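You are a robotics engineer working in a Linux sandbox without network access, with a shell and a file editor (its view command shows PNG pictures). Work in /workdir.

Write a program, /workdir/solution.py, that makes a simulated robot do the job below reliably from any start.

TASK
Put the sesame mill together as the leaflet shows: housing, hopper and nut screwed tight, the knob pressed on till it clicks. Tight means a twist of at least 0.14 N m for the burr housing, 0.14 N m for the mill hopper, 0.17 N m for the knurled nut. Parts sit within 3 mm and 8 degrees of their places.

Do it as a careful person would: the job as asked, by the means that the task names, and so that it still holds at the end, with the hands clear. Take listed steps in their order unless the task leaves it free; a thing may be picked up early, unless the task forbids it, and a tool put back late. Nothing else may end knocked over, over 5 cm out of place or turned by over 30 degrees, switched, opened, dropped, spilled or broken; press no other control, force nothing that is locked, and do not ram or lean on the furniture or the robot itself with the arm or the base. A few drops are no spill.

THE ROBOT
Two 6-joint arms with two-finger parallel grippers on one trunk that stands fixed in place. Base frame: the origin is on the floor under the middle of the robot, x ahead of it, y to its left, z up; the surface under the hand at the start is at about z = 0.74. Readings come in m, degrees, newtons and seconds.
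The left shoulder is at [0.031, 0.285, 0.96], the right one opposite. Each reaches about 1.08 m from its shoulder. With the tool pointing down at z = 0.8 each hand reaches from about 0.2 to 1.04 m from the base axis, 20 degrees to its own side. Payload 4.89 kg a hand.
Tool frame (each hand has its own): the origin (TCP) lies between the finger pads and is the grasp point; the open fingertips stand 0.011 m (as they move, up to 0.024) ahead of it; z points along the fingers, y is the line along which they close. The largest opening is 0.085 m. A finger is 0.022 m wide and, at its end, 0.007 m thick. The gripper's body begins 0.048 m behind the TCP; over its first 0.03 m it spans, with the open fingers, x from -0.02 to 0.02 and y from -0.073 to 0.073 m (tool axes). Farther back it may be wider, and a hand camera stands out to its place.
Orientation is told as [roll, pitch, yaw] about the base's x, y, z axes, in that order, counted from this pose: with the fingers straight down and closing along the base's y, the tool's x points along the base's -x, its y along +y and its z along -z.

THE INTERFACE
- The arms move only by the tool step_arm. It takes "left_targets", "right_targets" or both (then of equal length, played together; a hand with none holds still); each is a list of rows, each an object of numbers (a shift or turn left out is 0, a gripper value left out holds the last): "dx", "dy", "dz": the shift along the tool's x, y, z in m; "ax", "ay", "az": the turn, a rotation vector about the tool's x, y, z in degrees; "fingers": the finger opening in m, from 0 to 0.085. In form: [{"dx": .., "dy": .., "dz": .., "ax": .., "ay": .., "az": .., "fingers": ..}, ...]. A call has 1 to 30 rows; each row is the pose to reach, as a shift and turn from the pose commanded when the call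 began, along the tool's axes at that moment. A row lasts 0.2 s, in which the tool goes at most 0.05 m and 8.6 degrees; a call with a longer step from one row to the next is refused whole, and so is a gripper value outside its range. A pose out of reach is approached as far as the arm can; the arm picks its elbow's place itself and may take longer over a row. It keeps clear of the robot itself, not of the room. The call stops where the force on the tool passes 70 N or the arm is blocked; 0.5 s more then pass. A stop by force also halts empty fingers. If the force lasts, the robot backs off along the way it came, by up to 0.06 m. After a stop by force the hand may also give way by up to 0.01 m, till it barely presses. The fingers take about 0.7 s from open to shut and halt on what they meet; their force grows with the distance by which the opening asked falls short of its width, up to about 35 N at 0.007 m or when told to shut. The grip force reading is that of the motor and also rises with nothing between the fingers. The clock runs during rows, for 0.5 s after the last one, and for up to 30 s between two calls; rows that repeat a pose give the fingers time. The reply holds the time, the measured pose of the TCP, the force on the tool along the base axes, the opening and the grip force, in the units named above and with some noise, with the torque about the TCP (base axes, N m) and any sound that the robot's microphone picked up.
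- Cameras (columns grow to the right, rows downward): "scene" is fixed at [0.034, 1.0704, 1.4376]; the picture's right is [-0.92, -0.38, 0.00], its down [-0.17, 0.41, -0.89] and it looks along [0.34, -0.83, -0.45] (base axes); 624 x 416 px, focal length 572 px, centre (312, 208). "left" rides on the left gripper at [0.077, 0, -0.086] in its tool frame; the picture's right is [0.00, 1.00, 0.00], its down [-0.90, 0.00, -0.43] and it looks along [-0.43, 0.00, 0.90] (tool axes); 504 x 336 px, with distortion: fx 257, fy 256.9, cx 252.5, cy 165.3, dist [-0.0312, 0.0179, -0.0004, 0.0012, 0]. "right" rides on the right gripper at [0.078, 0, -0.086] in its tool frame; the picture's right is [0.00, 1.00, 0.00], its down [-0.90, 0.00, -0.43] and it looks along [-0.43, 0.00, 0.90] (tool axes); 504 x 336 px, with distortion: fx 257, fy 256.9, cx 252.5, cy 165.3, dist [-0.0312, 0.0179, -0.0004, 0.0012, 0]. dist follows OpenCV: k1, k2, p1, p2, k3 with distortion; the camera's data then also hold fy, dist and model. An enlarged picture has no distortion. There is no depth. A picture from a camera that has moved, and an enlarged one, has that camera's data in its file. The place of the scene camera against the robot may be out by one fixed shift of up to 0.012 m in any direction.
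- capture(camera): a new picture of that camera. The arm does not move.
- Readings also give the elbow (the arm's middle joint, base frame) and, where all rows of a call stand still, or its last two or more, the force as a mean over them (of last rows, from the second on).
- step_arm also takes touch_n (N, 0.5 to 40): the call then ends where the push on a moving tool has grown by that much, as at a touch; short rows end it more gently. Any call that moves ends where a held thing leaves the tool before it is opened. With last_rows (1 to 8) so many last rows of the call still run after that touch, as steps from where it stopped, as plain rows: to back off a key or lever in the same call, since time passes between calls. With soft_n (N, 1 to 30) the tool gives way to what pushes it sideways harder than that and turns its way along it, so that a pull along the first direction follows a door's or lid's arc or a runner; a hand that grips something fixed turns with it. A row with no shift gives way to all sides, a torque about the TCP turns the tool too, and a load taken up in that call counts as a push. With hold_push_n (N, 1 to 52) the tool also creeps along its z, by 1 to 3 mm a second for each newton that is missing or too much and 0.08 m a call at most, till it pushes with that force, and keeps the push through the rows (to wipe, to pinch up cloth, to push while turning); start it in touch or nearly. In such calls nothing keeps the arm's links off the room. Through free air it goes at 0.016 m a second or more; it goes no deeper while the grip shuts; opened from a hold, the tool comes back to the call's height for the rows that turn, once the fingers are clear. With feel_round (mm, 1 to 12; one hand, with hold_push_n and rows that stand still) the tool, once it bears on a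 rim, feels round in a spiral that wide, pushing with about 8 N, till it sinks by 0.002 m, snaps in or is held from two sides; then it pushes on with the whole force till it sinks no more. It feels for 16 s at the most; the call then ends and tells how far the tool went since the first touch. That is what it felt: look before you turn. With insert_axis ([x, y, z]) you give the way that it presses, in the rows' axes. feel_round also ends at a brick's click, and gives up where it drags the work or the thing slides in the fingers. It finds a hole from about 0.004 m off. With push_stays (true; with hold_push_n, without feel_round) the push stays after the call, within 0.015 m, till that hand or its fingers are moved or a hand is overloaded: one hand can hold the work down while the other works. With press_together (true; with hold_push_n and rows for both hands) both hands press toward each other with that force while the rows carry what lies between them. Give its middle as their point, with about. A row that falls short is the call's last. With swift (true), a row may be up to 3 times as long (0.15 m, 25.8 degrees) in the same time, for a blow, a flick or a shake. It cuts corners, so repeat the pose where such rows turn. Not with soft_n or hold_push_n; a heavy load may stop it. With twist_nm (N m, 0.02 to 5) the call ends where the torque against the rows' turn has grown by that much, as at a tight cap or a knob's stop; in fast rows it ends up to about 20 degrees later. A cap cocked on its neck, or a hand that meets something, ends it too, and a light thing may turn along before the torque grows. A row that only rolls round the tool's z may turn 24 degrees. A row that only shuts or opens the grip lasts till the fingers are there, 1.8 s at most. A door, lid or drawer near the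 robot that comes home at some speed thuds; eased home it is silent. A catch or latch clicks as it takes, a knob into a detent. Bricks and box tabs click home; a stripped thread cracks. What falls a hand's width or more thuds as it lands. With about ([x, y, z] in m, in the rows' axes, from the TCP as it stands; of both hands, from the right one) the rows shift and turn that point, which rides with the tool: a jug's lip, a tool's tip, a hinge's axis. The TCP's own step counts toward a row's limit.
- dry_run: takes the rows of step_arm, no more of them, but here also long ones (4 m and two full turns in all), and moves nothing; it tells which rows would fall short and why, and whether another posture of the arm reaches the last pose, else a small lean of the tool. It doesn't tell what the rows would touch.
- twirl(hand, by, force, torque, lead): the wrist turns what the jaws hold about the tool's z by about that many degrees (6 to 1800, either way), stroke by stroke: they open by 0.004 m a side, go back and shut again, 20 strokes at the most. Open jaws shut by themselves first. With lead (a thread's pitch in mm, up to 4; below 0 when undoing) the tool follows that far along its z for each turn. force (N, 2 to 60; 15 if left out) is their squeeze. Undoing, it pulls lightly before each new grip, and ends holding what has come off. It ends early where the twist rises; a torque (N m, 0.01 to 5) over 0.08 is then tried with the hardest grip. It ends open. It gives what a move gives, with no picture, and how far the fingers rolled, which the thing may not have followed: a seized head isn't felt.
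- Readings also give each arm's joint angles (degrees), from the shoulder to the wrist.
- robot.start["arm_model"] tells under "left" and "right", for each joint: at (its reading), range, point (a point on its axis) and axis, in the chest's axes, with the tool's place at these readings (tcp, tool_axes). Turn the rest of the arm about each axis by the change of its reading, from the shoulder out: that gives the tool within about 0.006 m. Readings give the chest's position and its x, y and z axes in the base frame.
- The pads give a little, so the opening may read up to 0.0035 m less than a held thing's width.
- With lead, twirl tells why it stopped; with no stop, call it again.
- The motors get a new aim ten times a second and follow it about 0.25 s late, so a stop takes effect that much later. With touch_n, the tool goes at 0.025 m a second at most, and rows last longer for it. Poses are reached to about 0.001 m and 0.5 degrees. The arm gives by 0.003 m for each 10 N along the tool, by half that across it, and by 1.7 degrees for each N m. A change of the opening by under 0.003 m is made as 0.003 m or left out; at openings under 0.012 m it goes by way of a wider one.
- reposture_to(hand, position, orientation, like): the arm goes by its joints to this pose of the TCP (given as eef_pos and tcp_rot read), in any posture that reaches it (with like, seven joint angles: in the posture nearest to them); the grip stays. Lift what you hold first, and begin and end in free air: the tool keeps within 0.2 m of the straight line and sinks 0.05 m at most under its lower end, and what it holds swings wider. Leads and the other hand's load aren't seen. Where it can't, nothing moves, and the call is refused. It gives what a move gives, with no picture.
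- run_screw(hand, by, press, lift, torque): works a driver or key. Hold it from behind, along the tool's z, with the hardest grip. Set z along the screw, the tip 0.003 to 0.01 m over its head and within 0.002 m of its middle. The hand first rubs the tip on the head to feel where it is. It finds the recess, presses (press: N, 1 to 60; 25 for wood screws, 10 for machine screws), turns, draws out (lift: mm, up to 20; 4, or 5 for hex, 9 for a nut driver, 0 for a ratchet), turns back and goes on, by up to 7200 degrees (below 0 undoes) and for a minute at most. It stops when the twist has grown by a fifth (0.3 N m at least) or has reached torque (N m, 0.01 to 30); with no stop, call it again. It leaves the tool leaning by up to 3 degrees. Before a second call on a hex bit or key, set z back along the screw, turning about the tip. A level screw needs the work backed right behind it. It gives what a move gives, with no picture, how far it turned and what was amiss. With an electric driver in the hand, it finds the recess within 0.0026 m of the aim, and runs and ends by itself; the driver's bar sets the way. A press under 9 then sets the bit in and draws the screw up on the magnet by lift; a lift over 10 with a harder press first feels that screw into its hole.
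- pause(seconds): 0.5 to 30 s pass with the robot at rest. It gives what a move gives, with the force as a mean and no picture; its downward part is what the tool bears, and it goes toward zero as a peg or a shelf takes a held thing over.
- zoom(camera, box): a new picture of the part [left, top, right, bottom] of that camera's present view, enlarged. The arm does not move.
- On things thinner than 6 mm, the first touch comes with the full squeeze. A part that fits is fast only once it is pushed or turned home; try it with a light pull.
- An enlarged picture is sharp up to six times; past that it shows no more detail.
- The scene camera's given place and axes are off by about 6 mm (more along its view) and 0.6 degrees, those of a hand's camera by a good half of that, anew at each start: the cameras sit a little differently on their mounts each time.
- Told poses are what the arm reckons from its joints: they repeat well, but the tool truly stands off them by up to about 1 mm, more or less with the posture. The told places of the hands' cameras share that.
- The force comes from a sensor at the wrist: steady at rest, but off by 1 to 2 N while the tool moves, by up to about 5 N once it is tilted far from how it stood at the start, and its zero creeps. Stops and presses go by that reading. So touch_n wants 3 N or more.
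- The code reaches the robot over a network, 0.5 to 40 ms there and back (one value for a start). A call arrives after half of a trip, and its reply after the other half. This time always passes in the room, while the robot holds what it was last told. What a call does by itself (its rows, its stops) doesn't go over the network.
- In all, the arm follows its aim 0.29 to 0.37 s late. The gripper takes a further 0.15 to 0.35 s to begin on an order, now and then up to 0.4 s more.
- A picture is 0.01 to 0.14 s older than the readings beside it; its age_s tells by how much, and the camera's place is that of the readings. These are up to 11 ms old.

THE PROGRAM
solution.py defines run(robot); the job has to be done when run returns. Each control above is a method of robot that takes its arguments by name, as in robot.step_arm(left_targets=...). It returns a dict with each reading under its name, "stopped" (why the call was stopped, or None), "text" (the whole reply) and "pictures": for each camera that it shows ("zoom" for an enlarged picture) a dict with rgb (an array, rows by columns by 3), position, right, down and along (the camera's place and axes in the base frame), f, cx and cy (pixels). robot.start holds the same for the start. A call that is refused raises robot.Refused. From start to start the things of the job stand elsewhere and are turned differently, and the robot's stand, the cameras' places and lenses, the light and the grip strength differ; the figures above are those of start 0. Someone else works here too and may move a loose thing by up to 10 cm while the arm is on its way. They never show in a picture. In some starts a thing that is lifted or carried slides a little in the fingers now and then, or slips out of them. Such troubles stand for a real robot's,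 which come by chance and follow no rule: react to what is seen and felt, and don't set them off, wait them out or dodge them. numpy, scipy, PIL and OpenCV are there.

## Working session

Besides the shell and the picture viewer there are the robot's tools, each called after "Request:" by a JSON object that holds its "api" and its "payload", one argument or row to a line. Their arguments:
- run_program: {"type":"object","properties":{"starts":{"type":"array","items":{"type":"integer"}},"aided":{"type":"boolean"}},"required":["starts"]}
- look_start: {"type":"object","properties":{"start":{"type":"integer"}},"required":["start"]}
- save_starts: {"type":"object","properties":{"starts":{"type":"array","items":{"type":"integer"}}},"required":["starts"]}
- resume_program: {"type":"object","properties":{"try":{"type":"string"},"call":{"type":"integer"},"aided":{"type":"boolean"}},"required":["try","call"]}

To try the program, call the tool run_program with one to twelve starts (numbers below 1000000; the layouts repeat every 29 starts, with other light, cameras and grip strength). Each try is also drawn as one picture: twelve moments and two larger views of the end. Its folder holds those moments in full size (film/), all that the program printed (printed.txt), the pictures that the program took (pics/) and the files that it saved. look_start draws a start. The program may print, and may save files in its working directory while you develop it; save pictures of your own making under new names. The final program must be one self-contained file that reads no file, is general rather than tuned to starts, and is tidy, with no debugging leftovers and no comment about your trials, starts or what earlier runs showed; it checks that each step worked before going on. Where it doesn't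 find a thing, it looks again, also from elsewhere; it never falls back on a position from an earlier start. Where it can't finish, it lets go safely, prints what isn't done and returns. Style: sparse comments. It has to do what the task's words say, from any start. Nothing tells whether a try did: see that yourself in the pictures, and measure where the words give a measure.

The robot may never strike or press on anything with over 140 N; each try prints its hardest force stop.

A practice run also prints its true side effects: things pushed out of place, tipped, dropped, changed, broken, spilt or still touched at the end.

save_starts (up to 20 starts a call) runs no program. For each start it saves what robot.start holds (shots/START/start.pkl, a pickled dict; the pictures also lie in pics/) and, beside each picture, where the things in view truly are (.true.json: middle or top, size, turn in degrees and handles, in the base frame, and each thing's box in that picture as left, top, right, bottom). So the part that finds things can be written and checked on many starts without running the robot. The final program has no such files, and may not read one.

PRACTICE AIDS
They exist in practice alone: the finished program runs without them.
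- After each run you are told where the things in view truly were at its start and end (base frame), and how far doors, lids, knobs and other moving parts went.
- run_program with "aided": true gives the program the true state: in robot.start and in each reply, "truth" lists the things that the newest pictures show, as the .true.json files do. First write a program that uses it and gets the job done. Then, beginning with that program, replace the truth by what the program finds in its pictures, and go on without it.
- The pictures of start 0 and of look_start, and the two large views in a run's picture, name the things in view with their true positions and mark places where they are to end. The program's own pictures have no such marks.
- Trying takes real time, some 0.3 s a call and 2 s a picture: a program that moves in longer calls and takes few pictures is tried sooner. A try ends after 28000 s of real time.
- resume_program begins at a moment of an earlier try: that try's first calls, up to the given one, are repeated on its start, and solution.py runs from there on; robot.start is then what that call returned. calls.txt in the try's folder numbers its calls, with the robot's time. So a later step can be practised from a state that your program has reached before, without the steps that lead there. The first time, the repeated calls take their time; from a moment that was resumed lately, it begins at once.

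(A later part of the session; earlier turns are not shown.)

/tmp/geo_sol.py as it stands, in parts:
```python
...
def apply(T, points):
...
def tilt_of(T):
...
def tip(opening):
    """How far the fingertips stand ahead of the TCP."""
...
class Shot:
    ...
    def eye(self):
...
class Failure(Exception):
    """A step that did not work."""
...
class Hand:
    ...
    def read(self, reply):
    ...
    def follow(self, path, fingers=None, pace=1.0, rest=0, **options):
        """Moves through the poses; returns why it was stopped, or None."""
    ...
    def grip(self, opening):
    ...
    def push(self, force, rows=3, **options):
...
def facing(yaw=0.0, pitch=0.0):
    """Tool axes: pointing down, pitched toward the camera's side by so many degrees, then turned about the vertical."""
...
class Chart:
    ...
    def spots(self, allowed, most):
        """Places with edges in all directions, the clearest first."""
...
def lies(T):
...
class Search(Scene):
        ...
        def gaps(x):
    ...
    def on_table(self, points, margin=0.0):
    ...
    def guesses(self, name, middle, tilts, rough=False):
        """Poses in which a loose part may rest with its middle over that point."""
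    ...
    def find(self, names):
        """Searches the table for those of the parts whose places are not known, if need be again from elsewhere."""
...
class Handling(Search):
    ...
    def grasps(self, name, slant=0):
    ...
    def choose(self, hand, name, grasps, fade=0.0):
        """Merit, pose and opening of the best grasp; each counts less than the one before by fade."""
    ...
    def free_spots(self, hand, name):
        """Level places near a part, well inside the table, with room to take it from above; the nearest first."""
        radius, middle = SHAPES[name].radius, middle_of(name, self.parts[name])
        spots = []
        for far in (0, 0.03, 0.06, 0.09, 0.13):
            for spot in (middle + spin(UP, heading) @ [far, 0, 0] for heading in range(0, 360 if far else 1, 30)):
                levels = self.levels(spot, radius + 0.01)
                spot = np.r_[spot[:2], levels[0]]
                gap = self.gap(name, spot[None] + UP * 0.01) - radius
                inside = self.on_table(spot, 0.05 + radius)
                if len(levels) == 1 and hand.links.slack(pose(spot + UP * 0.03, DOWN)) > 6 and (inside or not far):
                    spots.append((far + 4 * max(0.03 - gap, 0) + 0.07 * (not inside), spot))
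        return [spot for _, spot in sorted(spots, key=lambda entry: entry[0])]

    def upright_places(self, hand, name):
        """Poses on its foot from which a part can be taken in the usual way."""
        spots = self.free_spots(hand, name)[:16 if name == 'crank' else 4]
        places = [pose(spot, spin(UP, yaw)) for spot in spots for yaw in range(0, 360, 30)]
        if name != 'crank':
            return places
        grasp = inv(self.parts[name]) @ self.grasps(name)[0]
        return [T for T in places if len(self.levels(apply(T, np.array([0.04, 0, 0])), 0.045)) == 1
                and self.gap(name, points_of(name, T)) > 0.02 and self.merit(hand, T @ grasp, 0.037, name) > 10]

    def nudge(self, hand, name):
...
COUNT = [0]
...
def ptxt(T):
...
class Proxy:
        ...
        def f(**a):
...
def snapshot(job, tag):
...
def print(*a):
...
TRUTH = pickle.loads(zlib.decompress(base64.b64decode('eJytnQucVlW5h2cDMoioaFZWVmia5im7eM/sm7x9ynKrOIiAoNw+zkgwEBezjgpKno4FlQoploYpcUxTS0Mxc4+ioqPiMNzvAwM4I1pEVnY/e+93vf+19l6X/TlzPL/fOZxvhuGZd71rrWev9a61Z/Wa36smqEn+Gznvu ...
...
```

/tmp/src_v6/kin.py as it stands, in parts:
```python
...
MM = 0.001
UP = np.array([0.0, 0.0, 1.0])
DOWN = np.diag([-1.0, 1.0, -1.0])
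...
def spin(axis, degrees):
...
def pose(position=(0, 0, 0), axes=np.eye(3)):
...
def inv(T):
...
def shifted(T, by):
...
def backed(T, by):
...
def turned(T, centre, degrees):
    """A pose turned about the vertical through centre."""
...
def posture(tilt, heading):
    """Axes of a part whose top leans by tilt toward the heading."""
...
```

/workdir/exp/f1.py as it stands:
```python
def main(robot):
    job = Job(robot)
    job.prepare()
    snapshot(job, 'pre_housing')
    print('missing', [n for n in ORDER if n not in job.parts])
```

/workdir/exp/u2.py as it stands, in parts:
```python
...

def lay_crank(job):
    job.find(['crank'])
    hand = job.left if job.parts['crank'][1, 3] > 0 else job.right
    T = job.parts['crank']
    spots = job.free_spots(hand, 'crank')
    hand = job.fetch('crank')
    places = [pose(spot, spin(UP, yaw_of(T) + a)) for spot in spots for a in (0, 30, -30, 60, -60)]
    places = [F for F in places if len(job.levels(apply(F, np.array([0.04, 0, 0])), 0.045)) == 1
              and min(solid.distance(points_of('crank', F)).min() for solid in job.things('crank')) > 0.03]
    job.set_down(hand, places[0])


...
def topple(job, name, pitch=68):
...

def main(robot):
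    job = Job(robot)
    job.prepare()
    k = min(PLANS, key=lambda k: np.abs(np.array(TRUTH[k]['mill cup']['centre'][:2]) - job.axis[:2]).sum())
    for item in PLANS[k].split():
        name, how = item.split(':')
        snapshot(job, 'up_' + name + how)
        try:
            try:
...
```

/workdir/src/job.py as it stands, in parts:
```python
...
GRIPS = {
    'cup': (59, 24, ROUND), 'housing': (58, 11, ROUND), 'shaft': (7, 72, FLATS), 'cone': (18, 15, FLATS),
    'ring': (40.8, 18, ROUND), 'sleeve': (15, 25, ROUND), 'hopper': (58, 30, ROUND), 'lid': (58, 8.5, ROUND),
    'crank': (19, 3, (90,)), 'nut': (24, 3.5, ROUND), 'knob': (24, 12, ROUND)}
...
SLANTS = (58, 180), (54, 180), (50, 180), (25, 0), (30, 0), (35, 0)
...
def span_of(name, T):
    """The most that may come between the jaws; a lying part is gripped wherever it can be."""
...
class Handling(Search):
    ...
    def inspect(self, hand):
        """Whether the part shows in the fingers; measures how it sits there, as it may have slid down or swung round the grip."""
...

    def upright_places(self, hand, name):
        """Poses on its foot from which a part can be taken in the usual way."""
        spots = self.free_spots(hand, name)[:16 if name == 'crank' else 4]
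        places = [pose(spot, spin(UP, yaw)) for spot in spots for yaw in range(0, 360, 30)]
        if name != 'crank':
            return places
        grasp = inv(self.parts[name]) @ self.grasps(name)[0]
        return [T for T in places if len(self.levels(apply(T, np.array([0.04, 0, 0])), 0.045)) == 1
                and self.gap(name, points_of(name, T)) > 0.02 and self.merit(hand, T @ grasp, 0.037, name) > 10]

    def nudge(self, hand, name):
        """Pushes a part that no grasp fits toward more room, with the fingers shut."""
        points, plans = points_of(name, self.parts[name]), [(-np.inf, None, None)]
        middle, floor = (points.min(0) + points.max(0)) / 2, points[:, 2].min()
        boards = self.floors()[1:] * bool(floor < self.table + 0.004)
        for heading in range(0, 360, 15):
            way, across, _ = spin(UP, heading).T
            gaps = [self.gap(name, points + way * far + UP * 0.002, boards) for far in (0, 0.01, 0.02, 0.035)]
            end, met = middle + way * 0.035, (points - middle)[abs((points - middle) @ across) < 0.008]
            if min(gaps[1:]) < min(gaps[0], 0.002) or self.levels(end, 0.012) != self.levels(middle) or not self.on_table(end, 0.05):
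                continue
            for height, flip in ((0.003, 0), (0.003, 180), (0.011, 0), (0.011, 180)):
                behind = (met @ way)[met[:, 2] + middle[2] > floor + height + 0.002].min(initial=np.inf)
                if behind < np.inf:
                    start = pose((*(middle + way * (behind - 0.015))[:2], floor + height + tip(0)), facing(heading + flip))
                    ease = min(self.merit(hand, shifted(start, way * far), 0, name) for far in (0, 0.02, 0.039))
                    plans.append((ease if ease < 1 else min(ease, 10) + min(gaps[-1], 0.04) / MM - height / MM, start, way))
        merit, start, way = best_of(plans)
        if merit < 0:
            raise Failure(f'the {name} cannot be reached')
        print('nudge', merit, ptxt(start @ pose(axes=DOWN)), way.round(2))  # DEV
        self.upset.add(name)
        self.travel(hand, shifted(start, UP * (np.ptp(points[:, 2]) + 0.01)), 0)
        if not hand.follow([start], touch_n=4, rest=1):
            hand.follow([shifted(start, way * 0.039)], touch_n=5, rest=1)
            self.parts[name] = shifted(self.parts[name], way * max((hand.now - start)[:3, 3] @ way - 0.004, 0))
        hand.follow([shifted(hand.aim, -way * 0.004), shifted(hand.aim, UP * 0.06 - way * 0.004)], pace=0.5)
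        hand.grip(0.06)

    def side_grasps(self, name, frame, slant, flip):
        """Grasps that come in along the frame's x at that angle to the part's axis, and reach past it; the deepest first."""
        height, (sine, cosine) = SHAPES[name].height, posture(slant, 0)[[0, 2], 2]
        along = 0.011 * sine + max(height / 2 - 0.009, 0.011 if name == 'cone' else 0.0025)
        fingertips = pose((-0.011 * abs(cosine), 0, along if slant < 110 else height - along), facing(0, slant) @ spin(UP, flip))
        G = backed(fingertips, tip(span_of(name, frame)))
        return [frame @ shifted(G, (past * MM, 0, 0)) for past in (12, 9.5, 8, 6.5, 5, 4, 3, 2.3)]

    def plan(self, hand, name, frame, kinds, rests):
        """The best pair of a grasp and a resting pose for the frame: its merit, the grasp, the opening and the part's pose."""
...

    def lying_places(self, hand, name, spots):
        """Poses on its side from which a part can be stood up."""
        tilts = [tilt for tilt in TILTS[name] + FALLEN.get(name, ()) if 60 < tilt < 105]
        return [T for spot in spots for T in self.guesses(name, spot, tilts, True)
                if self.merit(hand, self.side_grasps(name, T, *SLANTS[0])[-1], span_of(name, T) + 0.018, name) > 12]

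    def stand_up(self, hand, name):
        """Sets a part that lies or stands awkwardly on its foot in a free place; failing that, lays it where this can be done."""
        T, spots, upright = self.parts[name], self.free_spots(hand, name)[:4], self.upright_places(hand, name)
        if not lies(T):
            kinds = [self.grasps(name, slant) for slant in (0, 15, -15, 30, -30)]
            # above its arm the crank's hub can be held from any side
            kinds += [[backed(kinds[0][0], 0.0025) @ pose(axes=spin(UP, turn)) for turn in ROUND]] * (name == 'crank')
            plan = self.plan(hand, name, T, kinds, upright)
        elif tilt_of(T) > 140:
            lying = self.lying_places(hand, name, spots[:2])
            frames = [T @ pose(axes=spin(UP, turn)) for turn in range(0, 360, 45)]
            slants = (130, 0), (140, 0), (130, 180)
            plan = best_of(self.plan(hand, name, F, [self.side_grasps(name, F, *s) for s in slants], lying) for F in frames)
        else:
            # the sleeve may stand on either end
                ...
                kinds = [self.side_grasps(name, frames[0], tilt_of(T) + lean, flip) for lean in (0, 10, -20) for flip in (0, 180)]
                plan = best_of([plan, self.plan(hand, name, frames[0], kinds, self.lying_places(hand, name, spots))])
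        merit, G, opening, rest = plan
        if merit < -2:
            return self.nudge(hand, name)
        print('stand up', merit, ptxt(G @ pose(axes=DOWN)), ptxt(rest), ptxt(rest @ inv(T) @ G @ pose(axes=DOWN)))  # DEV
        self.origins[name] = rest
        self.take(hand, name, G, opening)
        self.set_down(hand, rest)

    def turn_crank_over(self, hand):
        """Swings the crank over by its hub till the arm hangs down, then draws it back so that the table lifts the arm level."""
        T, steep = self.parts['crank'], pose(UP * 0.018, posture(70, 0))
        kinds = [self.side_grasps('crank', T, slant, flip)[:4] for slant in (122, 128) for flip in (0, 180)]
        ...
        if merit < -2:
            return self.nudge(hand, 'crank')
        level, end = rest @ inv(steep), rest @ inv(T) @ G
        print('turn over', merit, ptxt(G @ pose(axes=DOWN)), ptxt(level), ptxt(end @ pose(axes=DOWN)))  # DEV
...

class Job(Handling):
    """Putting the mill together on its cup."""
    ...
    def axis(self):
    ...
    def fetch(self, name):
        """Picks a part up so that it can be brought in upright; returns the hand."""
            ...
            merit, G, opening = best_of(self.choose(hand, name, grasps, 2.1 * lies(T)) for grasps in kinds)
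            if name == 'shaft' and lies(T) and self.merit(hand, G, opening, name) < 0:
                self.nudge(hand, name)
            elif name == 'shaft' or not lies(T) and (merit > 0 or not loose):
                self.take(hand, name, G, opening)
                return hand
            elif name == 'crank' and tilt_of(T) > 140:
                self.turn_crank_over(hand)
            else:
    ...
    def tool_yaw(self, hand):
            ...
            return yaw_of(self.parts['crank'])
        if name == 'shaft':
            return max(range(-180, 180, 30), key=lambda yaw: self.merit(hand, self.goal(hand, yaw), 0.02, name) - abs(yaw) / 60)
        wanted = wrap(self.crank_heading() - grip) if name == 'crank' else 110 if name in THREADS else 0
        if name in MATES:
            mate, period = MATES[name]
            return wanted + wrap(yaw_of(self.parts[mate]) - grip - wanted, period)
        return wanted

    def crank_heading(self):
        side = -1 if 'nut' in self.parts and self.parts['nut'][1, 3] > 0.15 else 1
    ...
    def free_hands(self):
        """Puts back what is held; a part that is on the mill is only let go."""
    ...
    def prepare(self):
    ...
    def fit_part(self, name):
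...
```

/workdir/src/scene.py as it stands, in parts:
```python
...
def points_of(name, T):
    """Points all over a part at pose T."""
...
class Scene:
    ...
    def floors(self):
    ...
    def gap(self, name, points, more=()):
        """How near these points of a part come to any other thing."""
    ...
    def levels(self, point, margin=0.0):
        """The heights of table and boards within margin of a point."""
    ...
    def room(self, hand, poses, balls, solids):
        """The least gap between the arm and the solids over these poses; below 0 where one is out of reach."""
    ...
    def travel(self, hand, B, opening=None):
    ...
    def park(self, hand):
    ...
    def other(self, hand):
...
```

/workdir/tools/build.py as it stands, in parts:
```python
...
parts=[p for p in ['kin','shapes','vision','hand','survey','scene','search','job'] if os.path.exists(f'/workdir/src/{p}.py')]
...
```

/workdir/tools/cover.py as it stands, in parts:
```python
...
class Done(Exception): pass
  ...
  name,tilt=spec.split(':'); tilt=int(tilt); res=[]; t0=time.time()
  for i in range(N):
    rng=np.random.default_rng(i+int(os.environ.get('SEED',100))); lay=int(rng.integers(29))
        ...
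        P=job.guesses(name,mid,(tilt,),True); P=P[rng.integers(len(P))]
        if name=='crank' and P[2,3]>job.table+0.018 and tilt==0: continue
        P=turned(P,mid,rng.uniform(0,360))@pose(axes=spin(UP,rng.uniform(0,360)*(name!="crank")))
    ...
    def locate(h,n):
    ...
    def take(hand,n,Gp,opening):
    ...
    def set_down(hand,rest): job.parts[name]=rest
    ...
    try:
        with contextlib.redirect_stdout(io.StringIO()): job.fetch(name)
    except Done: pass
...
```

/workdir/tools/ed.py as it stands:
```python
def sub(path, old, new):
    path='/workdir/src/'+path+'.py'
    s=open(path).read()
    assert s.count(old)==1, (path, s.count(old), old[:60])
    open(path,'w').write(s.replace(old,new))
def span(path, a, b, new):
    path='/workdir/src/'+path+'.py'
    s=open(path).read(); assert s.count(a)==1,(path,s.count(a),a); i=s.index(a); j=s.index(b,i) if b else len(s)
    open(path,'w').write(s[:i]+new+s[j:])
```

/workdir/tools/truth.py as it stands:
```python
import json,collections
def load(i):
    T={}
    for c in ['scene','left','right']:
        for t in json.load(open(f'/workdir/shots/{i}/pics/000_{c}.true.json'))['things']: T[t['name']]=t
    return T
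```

```bash
cd /workdir; python - <<'E'
exec(open('/workdir/tools/ed.py').read())
span('job', "    def nudge(self, hand, name):", "    def side_grasps(", '''    def pushes(self, name):
        """Poses of the shut fingers behind a part, each with the way to push and the room that the part has there."""
        points = points_of(name, self.parts[name])
        middle, floor = (points.min(0) + points.max(0)) / 2, points[:, 2].min()
        boards = self.floors()[1:] * bool(floor < self.table + 0.004)
        for heading, height in product(range(0, 360, 15), (0.003, 0.011)):
            way, across, _ = spin(UP, heading).T
            first, *gaps = (self.gap(name, points + way * far + UP * 0.002, boards) for far in (0, 0.01, 0.02, 0.035))
            end = middle + way * 0.035
            met = points[(abs((points - middle) @ across) < 0.007) & (points[:, 2] > floor + height + 0.002)]
            level = self.levels(end, 0.012) == self.levels(middle) and self.on_table(end, 0.05)
            if len(met) and level and min(gaps) >= min(first, 0.002):
                behind = middle + way * (((met - middle) @ way).min() - 0.015)
                for flip, lean in product((0, 180), (0, 25, -25, 45, -45)):
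                    fingertips = pose((*behind[:2], floor + height + abs(lean) * 0.12 * MM), spin(way, lean) @ facing(heading + flip))
                    yield backed(fingertips, tip(0)), way, min(gaps[-1], 0.04) - height - abs(lean) * 0.2 * MM

    def nudge(self, hand, name):
        """Pushes a part that no grasp fits toward more room."""
        for start, way, _ in sorted(self.pushes(name), key=lambda push: -push[2]):
            if all(self.merit(hand, shifted(start, way * far), 0, name) > 6 for far in (0, 0.02, 0.039)):
                break
        else:
            raise Failure(f'the {name} cannot be reached')
        print('nudge', ptxt(start @ pose(axes=DOWN)), way.round(2))  # DEV
        self.upset.add(name)
        self.travel(hand, backed(start, 0.05), 0)
        if not hand.follow([backed(start, 0.015), start], touch_n=4, rest=1):
            hand.follow([shifted(start, way * 0.039)], touch_n=5, rest=1)
            self.parts[name] = shifted(self.parts[name], way * max((hand.now - start)[:3, 3] @ way - 0.004, 0))
        back = shifted(hand.aim, -way * 0.004)
        hand.follow([back, backed(back, 0.05), shifted(backed(back, 0.05), UP * 0.06)], pace=0.5)
        hand.grip(0.04)

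''')
sub('job', '''        merit, G, opening, rest = plan
        if merit < -2:
            return self.nudge(hand, name)
        print('stand up', merit, ptxt(G @ pose(axes=DOWN)), ptxt(rest), ptxt(rest @ inv(T) @ G @ pose(axes=DOWN)))  # DEV
        self.origins[name] = rest
        self.take(hand, name, G, opening)
        self.set_down(hand, rest)
''', '''        self.relay(hand, name, *plan)
''')
sub('job', '''    def lying_places(self''', '''    def relay(self, hand, name, merit, G, opening, rest):
        if merit < -2:
            return self.nudge(hand, name)
        print('stand up', merit, ptxt(G @ pose(axes=DOWN)), ptxt(rest), ptxt(rest @ inv(self.parts[name]) @ G @ pose(axes=DOWN)))  # DEV
        self.origins[name] = rest
        self.take(hand, name, G, opening)
        self.set_down(hand, rest)

    def lying_places(self''')
span('job', "        T, steep = self.parts['crank'], pose(UP * 0.018, posture(70, 0))", "        level, end = rest @ inv(steep)", '''        T, places = self.parts['crank'], self.upright_places(hand, 'crank')
        steep, overturned = pose(UP * 0.018, posture(70, 0)), pose(UP * 0.0128, posture(184, 180))
        kinds = [self.side_grasps('crank', T, slant, flip)[:4] for slant in (122, 128) for flip in (0, 180)]
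        merit, G, opening, rest = self.plan(hand, 'crank', T, kinds, [F @ steep for F in places])
        if merit < 0:
            # it is first carried, as it lies, to where there is room for this
            grasp = self.side_grasps('crank', np.eye(4), 125, 0)[1]
            roomy = [F @ overturned for F in places if self.merit(hand, F @ overturned @ grasp, 0.037, 'crank') > 12
                     and any(self.merit(hand, turned(F, F[:3, 3], turn) @ steep @ grasp, 0.031, 'crank') > 10 for turn in (0, 180))]
            kinds = [self.side_grasps('crank', T, slant, flip)[:4] for slant in (180, 155, 128) for flip in (0, 180)]
            return self.relay(hand, 'crank', *self.plan(hand, 'crank', T, kinds, roomy))
''')
E
head -20 src/kin.py; grep -n "def turned" -A4 src/kin.py
```

```text
import numpy as np
import cv2
from scipy.optimize import least_squares, linear_sum_assignment
from scipy.spatial.transform import Rotation

MM = 0.001
UP = np.array([0.0, 0.0, 1.0])
DOWN = np.diag([-1.0, 1.0, -1.0])


def unit(v):
    return v / np.maximum(np.linalg.norm(v, axis=-1, keepdims=True), 1e-12)


def spin(axis, degrees):
    return Rotation.from_rotvec(np.asarray(axis, float) * degrees, degrees=True).as_matrix()


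def pose(position=(0, 0, 0), axes=np.eye(3)):
    T = np.eye(4)
41:def turned(T, centre, degrees):
42-    """A pose turned about the vertical through centre."""
43-    return pose(centre, spin(UP, degrees)) @ pose(-centre) @ T
44-
45-
```

```bash
cd /workdir; sed -i '1s/^/from itertools import product\n\n/' src/kin.py; python - <<'E'
s=open('/workdir/tools/cover.py').read()
s=s.replace("if name=='crank' and P[2,3]>job.table+0.018 and tilt==0: continue","if name=='crank' and points_of(name,P)[:,2].min()>job.table+0.015: continue")
open('/workdir/tools/cover.py','w').write(s)
E
python tools/build.py --exp exp/f1.py --out /tmp/geo_sol.py
(SOL=/tmp/geo_sol.py N=24 SEED=300 timeout 300 python tools/cover.py crank:184 crank:0 > /tmp/c1.txt 2>&1 &
SOL=/tmp/geo_sol.py TIGHT=1 timeout 300 python tools/cover.py crank:184 sleeve:90 cone:99 knob:83 shaft:92 > /tmp/c2.txt 2>&1; wait); cat /tmp/c1.txt /tmp/c2.txt
```

```text
    the crank does not stay upright
    0 1 (555.4 -104.8 752.0 t176.0>-149 y-148.8) board 41 thing 82 [77, 77, 77, 77, 77, 77, -99]
    the crank does not stay upright
    5 9 (652.0 8.8 752.0 t176.0>-2 y-2.5) board 67 thing 21 [77, 77, 77, 77, 77, 77, -99]
    the crank does not stay upright
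    6 23 (642.4 -132.7 761.0 t176.0>7 y7.4) board 1000 thing 26 [77, 77, 77, 77, 77, 77, -99]
    the crank does not stay upright
    7 28 (603.3 -21.0 752.0 t176.0>-6 y-6.4) board 102 thing 48 [77, 77, 77, 77, 77, 77, -99]
    the crank does not stay upright
    8 18 (582.8 -166.9 752.0 t176.0>40 y40.2) board 37 thing 1 [77, 77, 77, 77, 77, 77, -99]
    the crank does not stay upright
    9 17 (612.2 -171.1 752.0 t176.0>139 y138.8) board 42 thing 56 [77, 77, 77, 77, 77, 77, -99]
    the crank does not stay upright
    10 3 (647.9 -103.2 752.0 t176.0>-79 y-78.6) board 53 thing 6 [77, 77, 77, 77, 77, 77, -99]
    the crank cannot be reached
    12 0 (557.5 -183.3 752.0 t176.0>49 y48.7) board 1 thing 18 [77, 77, 77, -99]
    the crank does not stay upright
    14 13 (681.2 18.1 752.0 t176.0>-6 y-5.7) board 114 thing 4 [77, 77, 77, 77, 77, 77, -99]
    the crank does not stay upright
    17 5 (565.5 -160.0 752.0 t176.0>-177 y-176.8) board 8 thing 45 [77, 77, 77, 77, 77, 77, -99]
    the crank does not stay upright
    18 3 (525.6 -57.7 752.0 t176.0>-120 y-119.9) board 111 thing 23 [77, 77, 77, 77, 77, 77, -99]
    the crank does not stay upright
    19 26 (693.6 -171.0 752.0 t176.0>62 y61.8) board 80 thing 37 [77, 77, 77, 77, 77, 77, -99]
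    the crank does not stay upright
    23 23 (541.3 -42.6 752.0 t176.0>-28 y-28.1) board 31 thing 49 [77, 77, 77, 77, 77, 77, -99]
crank:184 n 22 bad 13 awful 13 nudged 16 steps 5.0 281s
    the crank does not stay upright
    0 22 (673.6 -157.2 752.0 t176.0>-70 y-70.4) board 5 thing 36 [77, 77, 77, 77, 77, 77, -99]
    the crank does not stay upright
    2 12 (453.1 -195.9 752.0 t176.0>-124 y-124.4) board 4 thing 78 [77, 77, 77, 77, 77, 77, -99]
    the crank does not stay upright
    3 16 (477.9 -47.9 752.0 t176.0>30 y29.7) board 65 thing 6 [77, 77, 77, 77, 77, 77, -99]
    the crank cannot be reached
    8 0 (547.7 -178.6 752.0 t176.0>-56 y-56.0) board 2 thing 39 [-99]
    the crank does not stay upright
    10 17 (609.6 -187.7 752.0 t176.0>-11 y-11.1) board 25 thing 1 [77, 77, 77, 77, 77, 77, -99]
crank:184 n 9 bad 5 awful 5 nudged 7 steps 4.8 98s
sleeve:90 n 9 bad 0 awful 0 nudged 4 steps 2.4 89s
cone:99 n 9 bad 0 awful 0 nudged 3 steps 3.0 51s
knob:83 n 9 bad 0 awful 0 nudged 2 steps 2.6 44s
```

```bash
cd /workdir; cat > /tmp/h1.py <<'E'
hand=job.right if job.parts['crank'][1,3]<0 else job.left
T=job.parts['crank']; places=job.upright_places(hand,'crank')
steep, overturned = pose(UP * 0.018, posture(70, 0)), pose(UP * 0.0128, posture(184, 180))
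out=[]
for slant in (122,128):
  for flip in (0,180):
    for k in (0,1,3):
        grasp = job.side_grasps('crank', np.eye(4), slant, flip)[k]
        a=np.array([job.merit(hand, F @ overturned @ grasp, 0.037, 'crank') for F in places]); b=np.array([job.merit(hand, F @ steep @ grasp, 0.031, 'crank') for F in places])
        out.append('%d/%d/%d: %.0f(%d) %.0f(%d)'%(slant,flip,k,a.max(),(a>12).sum(),b.max(),(b>10).sum()))
print(i,len(places),' | '.join(out))
print('   top',[round(float(job.choose(hand,'crank',job.side_grasps('crank',T,s,f)[:4],0.5)[0]),1) for s in (180,155) for f in (0,180)])
E
SOL=/tmp/geo_sol.py HOOK=/tmp/h1.py N=4 SEED=300 timeout 400 python tools/cover.py crank:184 2>&1 | grep -v Warn | head -60; grep -h "turn over" runs/*/trace.txt
```

```text
  return _methods._mean(a, axis=axis, dtype=dtype,
  ret = ret.dtype.type(ret / rcount)
0 140 122/0/0: 18(25) -1(0) | 122/0/1: 18(25) 15(38) | 122/0/3: 18(25) 18(41) | 122/180/0: -26(0) 18(84) | 122/180/1: -26(0) 18(85) | 122/180/3: -26(0) 18(86) | 128/0/0: 18(52) -15(0) | 128/0/1: 18(52) -12(0) | 128/0/3: 18(51) -10(0) | 128/180/0: -11(0) 18(40) | 128/180/1: -11(0) 18(45) | 128/180/3: -12(0) 18(49)
   top [17.7, 9.7, 17.6, -0.6]
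1 51 122/0/0: 18(17) -1(0) | 122/0/1: 18(17) 15(15) | 122/0/3: 18(16) 18(15) | 122/180/0: -26(0) 18(32) | 122/180/1: -26(0) 18(32) | 122/180/3: -26(0) 18(32) | 128/0/0: 18(19) -15(0) | 128/0/1: 18(19) -12(0) | 128/0/3: 18(17) -10(0) | 128/180/0: -11(0) 18(19) | 128/180/1: -11(0) 18(20) | 128/180/3: -12(0) 18(20)
   top [12.3, 13.0, 15.0, 15.6]
2 73 122/0/0: 18(28) -1(0) | 122/0/1: 18(28) 15(27) | 122/0/3: 18(28) 18(28) | 122/180/0: -26(0) 18(47) | 122/180/1: -26(0) 18(48) | 122/180/3: -26(0) 18(51) | 128/0/0: 18(40) -15(0) | 128/0/1: 18(38) -12(0) | 128/0/3: 18(37) -10(0) | 128/180/0: -11(0) 18(37) | 128/180/1: -11(0) 18(37) | 128/180/3: -12(0) 18(42)
   top [-5.7, 17.5, 17.2, 17.4]
3 5 122/0/0: -4(0) -1(0) | 122/0/1: -4(0) 15(1) | 122/0/3: -4(0) 18(2) | 122/180/0: -26(0) 18(2) | 122/180/1: -26(0) 18(2) | 122/180/3: -26(0) 18(2) | 128/0/0: -2(0) -15(0) | 128/0/1: -2(0) -12(0) | 128/0/3: -2(0) -10(0) | 128/180/0: -11(0) -1(0) | 128/180/1: -11(0) 0(0) | 128/180/3: -12(0) 12(1)
   top [17.8, 16.3, 17.7, -34.6]
crank:184 n 0 bad 0 awful 0 nudged 0 steps nan 51s
turn over 12.295690026422252 (618.1 -241.4 784.7 t52.0>82 y-97.8) (615.0 -174.5 740.2 t0.0>44 y60.0) (604.6 -192.4 775.4 t58.0>-120 y-120.0)
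turn over 12.446287738470852 (671.6 -265.3 785.0 t52.0>92 y-88.3) (620.3 -318.6 749.4 t0.0>91 y90.0) (620.3 -339.4 784.6 t58.0>-90 y-90.0)
turn over 13.365117434418789 (631.7 -175.8 773.6 t58.0>36 y35.8) (594.3 -169.1 749.4 t0.0>-9 y-60.0) (586.1 -155.0 776.5 t52.0>120 y-60.0)
turn over 16.795005867821914 (483.1 -219.4 773.7 t58.0>17 y16.7) (469.6 -223.4 749.5 t0.0>-74 y-30.0) (455.5 -215.3 776.6 t52.0>150 y-30.0)
turn over -5.03384479291329 (456.4 -218.0 775.2 t57.1>152 y-29.2) (470.0 -225.1 749.5 t0.0>11 y180.0) (487.4 -225.1 775.7 t58.0>0 y-0.0)
turn over -1.942911008405412 (613.5 -223.1 773.3 t58.0>66 y66.0) (577.7 -236.0 749.6 t0.0>-102 y-60.0) (569.6 -221.9 776.7 t52.0>120 y-60.0)
```

```bash
cd /workdir; python - <<'E'
exec(open('/workdir/tools/ed.py').read())
sub('job', "np.eye(4), 125, 0)[1]", "np.eye(4), 122, 0)[2]")
sub('job', "for far in (0, 0.03, 0.06, 0.09, 0.13):", "for far in (0, 0.03, 0.06, 0.09, 0.13, 0.17):")
sub('job', """        spots = self.free_spots(hand, name)[:16 if name == 'crank' else 4]
        places = [pose(spot, spin(UP, yaw)) for spot in spots for yaw in range(0, 360, 30)]
        if name != 'crank':
            return places
        grasp = inv(self.parts[name]) @ self.grasps(name)[0]
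        return [T for T in places if len(self.levels(apply(T, np.array([0.04, 0, 0])), 0.045)) == 1
                and self.gap(name, points_of(name, T)) > 0.02 and self.merit(hand, T @ grasp, 0.037, name) > 10]
""", """        places = [pose(spot, spin(UP, yaw)) for spot in self.free_spots(hand, name) for yaw in range(0, 360, 30)]
        if name != 'crank':
            return places[:48]
        grasp = inv(self.parts[name]) @ self.grasps(name)[0]
        roomy = (T for T in places if len(self.levels(apply(T, np.array([0.04, 0, 0])), 0.045)) == 1
                 and self.gap(name, points_of(name, T)) > 0.02 and self.merit(hand, T @ grasp, 0.037, name) > 10)
        return list(islice(roomy, 150))
""")
sub('kin', "import product", "import islice, product")
E
python tools/build.py --exp exp/f1.py --out /tmp/geo_sol.py
(SOL=/tmp/geo_sol.py N=20 SEED=300 timeout 200 python tools/cover.py crank:184 > /tmp/c1.txt 2>&1 &
SOL=/tmp/geo_sol.py TIGHT=1 timeout 200 python tools/cover.py crank:184 shaft:92 > /tmp/c2.txt 2>&1; wait); cat /tmp/c1.txt /tmp/c2.txt
```

```text
    the crank does not stay upright
    2 12 (453.1 -195.9 752.0 t176.0>-124 y-124.4) board 4 thing 78 [17.7, 18.0, 18.0, 18.0, 18.0, 18.0, -99]
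    the crank cannot be reached
    8 0 (547.7 -178.6 752.0 t176.0>-56 y-56.0) board 2 thing 39 [-99]
    the crank does not stay upright
    10 17 (609.6 -187.7 752.0 t176.0>-11 y-11.1) board 25 thing 1 [17.7, 18.0, 18.0, 18.0, 18.0, 18.0, -99]
crank:184 n 9 bad 3 awful 3 nudged 3 steps 3.3 131s
    the shaft cannot be reached
    2 12 (588.3 109.7 756.5 t92.0>149 y61.0) board 1000 thing 1 [-99]
    the shaft does not stay upright
    11 13 (540.0 142.5 747.5 t92.0>-23 y-115.0) board 91 thing 5 [77, 77, 77, 77, 77, 77, -99]
shaft:92 n 9 bad 2 awful 2 nudged 5 steps 2.8 38s
```

```bash
cd /workdir; sed -i 's/with contextlib.redirect_stdout(io.StringIO()): job.fetch(name)/with contextlib.redirect_stdout(sys.stdout if os.environ.get("V") else io.StringIO()): job.fetch(name)/; s/  for i in range(N):/  for i in (map(int,os.environ["I"].split()) if "I" in os.environ else range(N)):/' tools/cover.py
(SOL=/tmp/geo_sol.py TIGHT=1 V=1 I="2" timeout 100 python -u tools/cover.py crank:184 > /tmp/c1.txt 2>&1 &
SOL=/tmp/geo_sol.py TIGHT=1 V=1 I="11 2" timeout 100 python -u tools/cover.py shaft:92 > /tmp/c2.txt 2>&1; wait); cat /tmp/c1.txt /tmp/c2.txt
```

```text
stand up 17.1551418957796 (453.1 -195.9 766.1 t4.0>56 y55.6) (504.9 -166.3 752.8 t176.0>-120 y-120.0) (504.8 -166.3 766.9 t4.0>60 y60.0)
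stand up 17.810219178295608 (504.8 -166.3 766.9 t4.0>60 y60.0) (504.6 -166.6 752.8 t176.0>-120 y-120.0) (504.6 -166.7 766.9 t4.0>60 y60.0)
stand up 17.810219178295608 (504.6 -166.7 766.9 t4.0>60 y60.0) (504.4 -167.0 752.8 t176.0>-120 y-120.0) (504.4 -167.0 766.9 t4.0>60 y60.0)
stand up 17.810219178295608 (504.4 -167.0 766.9 t4.0>60 y60.0) (504.2 -167.4 752.8 t176.0>-120 y-120.0) (504.2 -167.4 766.9 t4.0>60 y60.0)
stand up 17.810219178295608 (504.2 -167.4 766.9 t4.0>60 y60.0) (504.0 -167.8 752.8 t176.0>-120 y-120.0) (504.0 -167.8 766.9 t4.0>60 y60.0)
stand up 17.810219178295608 (504.0 -167.8 766.9 t4.0>60 y60.0) (503.8 -168.1 752.8 t176.0>-120 y-120.0) (503.8 -168.1 766.9 t4.0>60 y60.0)
    the crank does not stay upright
    2 12 (453.1 -195.9 752.0 t176.0>-124 y-124.4) board 4 thing 78 [17.7, 18.0, 18.0, 18.0, 18.0, 18.0, -99]
crank:184 n 1 bad 1 awful 1 nudged 0 steps 7.0 33s
nudge (615.6 95.3 767.0 t0.0>0 y135.0) [-0.71  0.71  0.  ]
nudge (550.3 131.8 767.0 t0.0>0 y45.0) [0.71 0.71 0.  ]
nudge (618.0 171.0 767.0 t0.0>0 y180.0) [-1.  0.  0.]
nudge (515.6 171.0 767.0 t0.0>0 y0.0) [1. 0. 0.]
nudge (618.0 171.0 767.0 t0.0>0 y180.0) [-1.  0.  0.]
nudge (515.6 171.0 767.0 t0.0>0 y0.0) [1. 0. 0.]
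    the shaft does not stay upright
    11 13 (540.0 142.5 747.5 t92.0>-23 y-115.0) board 91 thing 5 [77, 77, 77, 77, 77, 77, -99]
    the shaft cannot be reached
    2 12 (588.3 109.7 756.5 t92.0>149 y61.0) board 1000 thing 1 [-99]
shaft:92 n 2 bad 2 awful 2 nudged 1 steps 4.0 9s
```

```bash
cd /workdir; python - <<'E'
exec(open('/workdir/tools/ed.py').read())
sub('job', "kinds = [self.side_grasps('crank', T, slant, flip)[:4] for slant in (122, 128) for flip in (0, 180)]", "kinds = [self.side_grasps('crank', T, slant, flip)[1:4] for slant in (122, 128) for flip in (0, 180)]")
sub('job', "np.eye(4), 122, 0)[2]", "np.eye(4), 122, 0)[1]")
sub('job', """        if name != 'crank':
            return places[:48]
""", """        if name != 'crank':
            return places[:48] * (name != 'shaft')
""")
sub('job', """        roomy = (T for T in places if len(self.levels(apply(T, np.array([0.04, 0, 0])), 0.045)) == 1
                 and self.gap(name, points_of(name, T)) > 0.02 and self.merit(hand, T @ grasp, 0.037, name) > 10)
        return list(islice(roomy, 150))
""", """        return list(islice((T for T in places if self.rests_freely(name, T) and self.merit(hand, T @ grasp, 0.037, name) > 10), 150))
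""")
sub('job', '''    def upright_places(self''', '''    def rests_freely(self, name, T):
        points = points_of(name, T)
        return self.gap(name, points) > 0.015 and len({z for point in points[::25] for z in self.levels(point, 0.008)}) == 1

    def upright_places(self''')
sub('job', """        return [T for spot in spots for T in self.guesses(name, spot, tilts, True)
                if self.merit(hand, self.side_grasps(name, T, *SLANTS[0])[-1], span_of(name, T) + 0.018, name) > 12]
""", """        poses = (T for spot in spots for T in self.guesses(name, spot, tilts, True) if self.rests_freely(name, T))
        grasps = ((T, self.side_grasps(name, T, *SLANTS[0])[-1]) for T in poses)
        return list(islice((T for T, G in grasps if self.merit(hand, G, span_of(name, T) + 0.018, name) > 12), 24))
""")
sub('job', """    def lying_places(self, hand, name, spots):""", """    def lying_places(self, hand, name):""")
sub('job', """poses = (T for spot in spots for T in self.guesses""", """poses = (T for spot in self.free_spots(hand, name) for T in self.guesses""")
sub('job', "T, spots, upright = self.parts[name], self.free_spots(hand, name)[:4], self.upright_places(hand, name)", "T, upright = self.parts[name], self.upright_places(hand, name)")
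sub('job', "self.lying_places(hand, name, spots[:2])", "self.lying_places(hand, name)[:12]")
sub('job', "self.lying_places(hand, name, spots)", "self.lying_places(hand, name)")
sub('job', """            if name == 'shaft' and lies(T) and self.merit(hand, G, opening, name) < 0:
                self.nudge(hand, name)
            elif name == 'shaft' or not lies(T) and (merit > 0 or not loose):
                self.take(hand, name, G, opening)
                return hand
            elif name == 'crank' and tilt_of(T) > 140:
""", """            if name == 'shaft':
                ready = not lies(T) or self.merit(hand, G, opening, name) > 0
            else:
                ready = not lies(T) and (merit > 0 or not loose)
            if ready:
                self.take(hand, name, G, opening)
                return hand
            if name == 'crank' and tilt_of(T) > 140:
""")
E
sed -n '/def rests_freely/,/^class Job/p' src/job.py
python tools/build.py --exp exp/f1.py --out /tmp/geo_sol.py
(SOL=/tmp/geo_sol.py N=12 SEED=300 timeout 170 python -u tools/cover.py crank:184 ring:180 > /tmp/c1.txt 2>&1 &
SOL=/tmp/geo_sol.py TIGHT=1 timeout 170 python -u tools/cover.py shaft:92 crank:0 nut:90 > /tmp/c2.txt 2>&1; wait); cat /tmp/c1.txt /tmp/c2.txt
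```

```text
    def rests_freely(self, name, T):
        points = points_of(name, T)
        return self.gap(name, points) > 0.015 and len({z for point in points[::25] for z in self.levels(point, 0.008)}) == 1

    def upright_places(self, hand, name):
        """Poses on its foot from which a part can be taken in the usual way."""
        places = [pose(spot, spin(UP, yaw)) for spot in self.free_spots(hand, name) for yaw in range(0, 360, 30)]
        if name != 'crank':
            return places[:48] * (name != 'shaft')
        grasp = inv(self.parts[name]) @ self.grasps(name)[0]
        return list(islice((T for T in places if self.rests_freely(name, T) and self.merit(hand, T @ grasp, 0.037, name) > 10), 150))

    def pushes(self, name):
        """Poses of the shut fingers behind a part, each with the way to push and the room that the part has there."""
        points = points_of(name, self.parts[name])
        middle, floor = (points.min(0) + points.max(0)) / 2, points[:, 2].min()
        boards = self.floors()[1:] * bool(floor < self.table + 0.004)
        for heading, height in product(range(0, 360, 15), (0.003, 0.011)):
            way, across, _ = spin(UP, heading).T
            first, *gaps = (self.gap(name, points + way * far + UP * 0.002, boards) for far in (0, 0.01, 0.02, 0.035))
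            end = middle + way * 0.035
            met = points[(abs((points - middle) @ across) < 0.007) & (points[:, 2] > floor + height + 0.002)]
            level = self.levels(end, 0.012) == self.levels(middle) and self.on_table(end, 0.05)
            if len(met) and level and min(gaps) >= min(first, 0.002):
                behind = middle + way * (((met - middle) @ way).min() - 0.015)
                for flip, lean in product((0, 180), (0, 25, -25, 45, -45)):
                    fingertips = pose((*behind[:2], floor + height + abs(lean) * 0.12 * MM), spin(way, lean) @ facing(heading + flip))
                    yield backed(fingertips, tip(0)), way, min(gaps[-1], 0.04) - height - abs(lean) * 0.2 * MM

    def nudge(self, hand, name):
        """Pushes a part that no grasp fits toward more room."""
        for start, way, _ in sorted(self.pushes(name), key=lambda push: -push[2]):
            if all(self.merit(hand, shifted(start, way * far), 0, name) > 6 for far in (0, 0.02, 0.039)):
                break
        else:
            raise Failure(f'the {name} cannot be reached')
        print('nudge', ptxt(start @ pose(axes=DOWN)), way.round(2))  # DEV
        self.upset.add(name)
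        self.travel(hand, backed(start, 0.05), 0)
        if not hand.follow([backed(start, 0.015), start], touch_n=4, rest=1):
            hand.follow([shifted(start, way * 0.039)], touch_n=5, rest=1)
            self.parts[name] = shifted(self.parts[name], way * max((hand.now - start)[:3, 3] @ way - 0.004, 0))
        back = shifted(hand.aim, -way * 0.004)
        hand.follow([back, backed(back, 0.05), shifted(backed(back, 0.05), UP * 0.06)], pace=0.5)
        hand.grip(0.04)

    def side_grasps(self, name, frame, slant, flip):
        """Grasps that come in along the frame's x at that angle to the part's axis, and reach past it; the deepest first."""
        height, (sine, cosine) = SHAPES[name].height, posture(slant, 0)[[0, 2], 2]
        along = 0.011 * sine + max(height / 2 - 0.009, 0.011 if name == 'cone' else 0.0025)
        fingertips = pose((-0.011 * abs(cosine), 0, along if slant < 110 else height - along), facing(0, slant) @ spin(UP, flip))
        G = backed(fingertips, tip(span_of(name, frame)))
        return [frame @ shifted(G, (past * MM, 0, 0)) for past in (12, 9.5, 8, 6.5, 5, 4, 3, 2.3)]

    def plan(self, hand, name, frame, kinds, rests):
        """The best pair of a grasp and a resting pose for the frame: its merit, the grasp, the opening and the part's pose."""
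        plans, T = [(-np.inf, None, None, None)], self.parts[name]
        for ease, G, opening in (self.choose(hand, name, grasps, 0.5 * lies(T)) for grasps in kinds):
            for k, rest in enumerate(rests if ease > -6 else []):
                P = rest @ inv(frame) @ G
                merit = min(ease, self.merit(hand, P, span_of(name, T) + 0.012, name))
                plans.append((merit - angle(G[:3, 0], P[:3, 0]) / 200 - 1.5 * k / len(rests), G, opening, rest @ inv(frame) @ T))
        return best_of(plans)

    def relay(self, hand, name, merit, G, opening, rest):
        if merit < -2:
            return self.nudge(hand, name)
        print('stand up', merit, ptxt(G @ pose(axes=DOWN)), ptxt(rest), ptxt(rest @ inv(self.parts[name]) @ G @ pose(axes=DOWN)))  # DEV
        self.origins[name] = rest
        self.take(hand, name, G, opening)
        self.set_down(hand, rest)

    def lying_places(self, hand, name):
        """Poses on its side from which a part can be stood up."""
        tilts = [tilt for tilt in TILTS[name] + FALLEN.get(name, ()) if 60 < tilt < 105]
        poses = (T for spot in self.free_spots(hand, name) for T in self.guesses(name, spot, tilts, True) if self.rests_freely(name, T))
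        grasps = ((T, self.side_grasps(name, T, *SLANTS[0])[-1]) for T in poses)
        return list(islice((T for T, G in grasps if self.merit(hand, G, span_of(name, T) + 0.018, name) > 12), 24))

    def stand_up(self, hand, name):
        """Sets a part that lies or stands awkwardly on its foot in a free place; failing that, lays it where this can be done."""
        T, upright = self.parts[name], self.upright_places(hand, name)
        if not lies(T):
            kinds = [self.grasps(name, slant) for slant in (0, 15, -15, 30, -30)]
            # above its arm the crank's hub can be held from any side
            kinds += [[backed(kinds[0][0], 0.0025) @ pose(axes=spin(UP, turn)) for turn in ROUND]] * (name == 'crank')
            plan = self.plan(hand, name, T, kinds, upright)
        elif tilt_of(T) > 140:
            lying = self.lying_places(hand, name)[:12]
            frames = [T @ pose(axes=spin(UP, turn)) for turn in range(0, 360, 45)]
            slants = (130, 0), (140, 0), (130, 180)
            plan = best_of(self.plan(hand, name, F, [self.side_grasps(name, F, *s) for s in slants], lying) for F in frames)
        else:
            # the sleeve may stand on either end
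            frames = [level_frame(T), level_frame(reversed_pose(name, T))][:1 + (name == 'sleeve')]
            plan = best_of(self.plan(hand, name, F, [self.side_grasps(name, F, *s) for s in SLANTS], upright) for F in frames)
            if plan[0] < 0:
                kinds = [self.side_grasps(name, frames[0], tilt_of(T) + lean, flip) for lean in (0, 10, -20) for flip in (0, 180)]
                plan = best_of([plan, self.plan(hand, name, frames[0], kinds, self.lying_places(hand, name))])
        self.relay(hand, name, *plan)

    def turn_crank_over(self, hand):
        """Swings the crank over by its hub till the arm hangs down, then draws it back so that the table lifts the arm level."""
        T, places = self.parts['crank'], self.upright_places(hand, 'crank')
        steep, overturned = pose(UP * 0.018, posture(70, 0)), pose(UP * 0.0128, posture(184, 180))
        kinds = [self.side_grasps('crank', T, slant, flip)[1:4] for slant in (122, 128) for flip in (0, 180)]
        merit, G, opening, rest = self.plan(hand, 'crank', T, kinds, [F @ steep for F in places])
        if merit < 0:
            # it is first carried, as it lies, to where there is room for this
            grasp = self.side_grasps('crank', np.eye(4), 122, 0)[1]
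            roomy = [F @ overturned for F in places if self.merit(hand, F @ overturned @ grasp, 0.037, 'crank') > 12
                     and any(self.merit(hand, turned(F, F[:3, 3], turn) @ steep @ grasp, 0.031, 'crank') > 10 for turn in (0, 180))]
            kinds = [self.side_grasps('crank', T, slant, flip)[:4] for slant in (180, 155, 128) for flip in (0, 180)]
            return self.relay(hand, 'crank', *self.plan(hand, 'crank', T, kinds, roomy))
        level, end = rest @ inv(steep), rest @ inv(T) @ G
        print('turn over', merit, ptxt(G @ pose(axes=DOWN)), ptxt(level), ptxt(end @ pose(axes=DOWN)))  # DEV
        way = [shifted(end, level[:3, :3] @ [x, 0, z] * MM) for x, z in ((62, 66), (58, 52), (36, 42), (16, 27), (0, 0))]
        self.take(hand, 'crank', G, opening)
        self.travel(hand, way[0])
        hand.follow(way[1:], pace=0.15, rest=1)
        hand.held = inv(hand.now) @ level
        self.let_go(hand)


class Job(Handling):
crank:184 n 11 bad 0 awful 0 nudged 1 steps 2.0 88s
ring:180 n 11 bad 0 awful 0 nudged 0 steps 3.0 77s
    the shaft cannot be reached
    2 12 (588.3 109.7 756.5 t92.0>149 y61.0) board 1000 thing 1 [-99]
shaft:92 n 9 bad 1 awful 1 nudged 3 steps 2.0 55s
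crank:0 n 9 bad 0 awful 0 nudged 0 steps 1.6 33s
nut:90 n 9 bad 0 awful 0 nudged 3 steps 2.6 47s
```

```bash
cd /workdir; python - <<'E'
s=open('/workdir/exp/u2.py').read()
s=s[s.index('def lay_crank'):s.index('def main')]
s+='''
PLANS = {28: 'crank:edge crank:carry', 26: 'sleeve:push knob:push housing:none shaft:carry'}


def edge(job, name):
    lay_crank(job)
    usual, GRIPS['crank'] = GRIPS['crank'], (19, 5.3, (0, 180))
    try:
        hand = job.fetch('crank')
        B = inv(job.floors()[2].back)
        rests = [B @ pose(axes=spin(UP, a)) @ pose((0, half + 0.0125, 0), spin(UP, b)) for a, half in ((0, 0.13), (90, 0.14), (180, 0.13), (270, 0.14)) for b in (0, 180)]
        rests = [R for R in rests if job.on_table(R[:3, 3], 0.06)]
        job.set_down(hand, max(rests, key=lambda R: min(job.gap('crank', points_of('crank', R)), 0.03) * 300 + job.merit(hand, R @ inv(hand.held), 0.031, 'crank') - 20 * abs(R[1, 3])))
    finally:
        GRIPS['crank'] = usual


def balk(job):
    plan = job.plan
    def once(*a):
        del job.plan
        return (-np.inf, None, None, None)
    job.plan = once


def carry(job, name):
    if name == 'crank':
        flip(job, name)
        job.find([name])
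        hand = job.left if job.parts[name][1, 3] > 0 else job.right
        job.locate(hand, name)
        job.nudge(hand, name)
        balk(job)
    else:
        topple(job, name)
        job.find([name])
        hand = job.left if job.parts[name][1, 3] > 0 else job.right
        job.locate(hand, name)
        job.nudge(hand, name)
        job.locate(hand, name)
        job.stand_up(hand, name)


def push(job, name):
    hand = job.left if job.parts[name][1, 3] > 0 else job.right
    job.locate(hand, name)
    if not lies(job.parts[name]):
        topple(job, name)
    for k in range(2):
        job.find([name])
        hand = job.left if job.parts[name][1, 3] > 0 else job.right
        job.park(job.other(hand))
        job.locate(hand, name)
        job.nudge(hand, name)
        print('expected', ptxt(job.parts[name]))


def main(robot):
    job = Job(robot)
    job.prepare()
    k = min(PLANS, key=lambda k: np.abs(np.array(TRUTH[k]['mill cup']['centre'][:2]) - job.axis[:2]).sum())
    for item in PLANS[k].split():
        name, how = item.split(':')
        snapshot(job, 'up_' + name + how)
        try:
            try:
                {'edge': edge, 'carry': carry, 'push': push, 'none': lambda *a: 0}[how](job, name)
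            except Failure as trouble:
                print('Again (upsetting):', trouble)
                job.free_hands()
            snapshot(job, 'down_' + name + how)
            if name in ('housing', 'shaft'):
                job.fit_part(name)
                print('Not a failure:', item, 'fitted', COUNT[0])
                continue
            for attempt in range(2):
                try:
                    hand = job.fetch(name)
                    ok = job.inspect(hand)
                    job.free_hands()
                    print('Not a failure:', item, ok, COUNT[0])
                    break
                except Failure as trouble:
                    print('Again:', trouble, COUNT[0])
                    job.free_hands()
        except Failure as trouble:
            print('Not done:', item, trouble, COUNT[0])
    for hand in job.hands:
        job.park(hand)
'''
open('/workdir/exp/u3.py','w').write(s)
E
python tools/build.py --exp exp/u3.py
```

```text
(no output)
```

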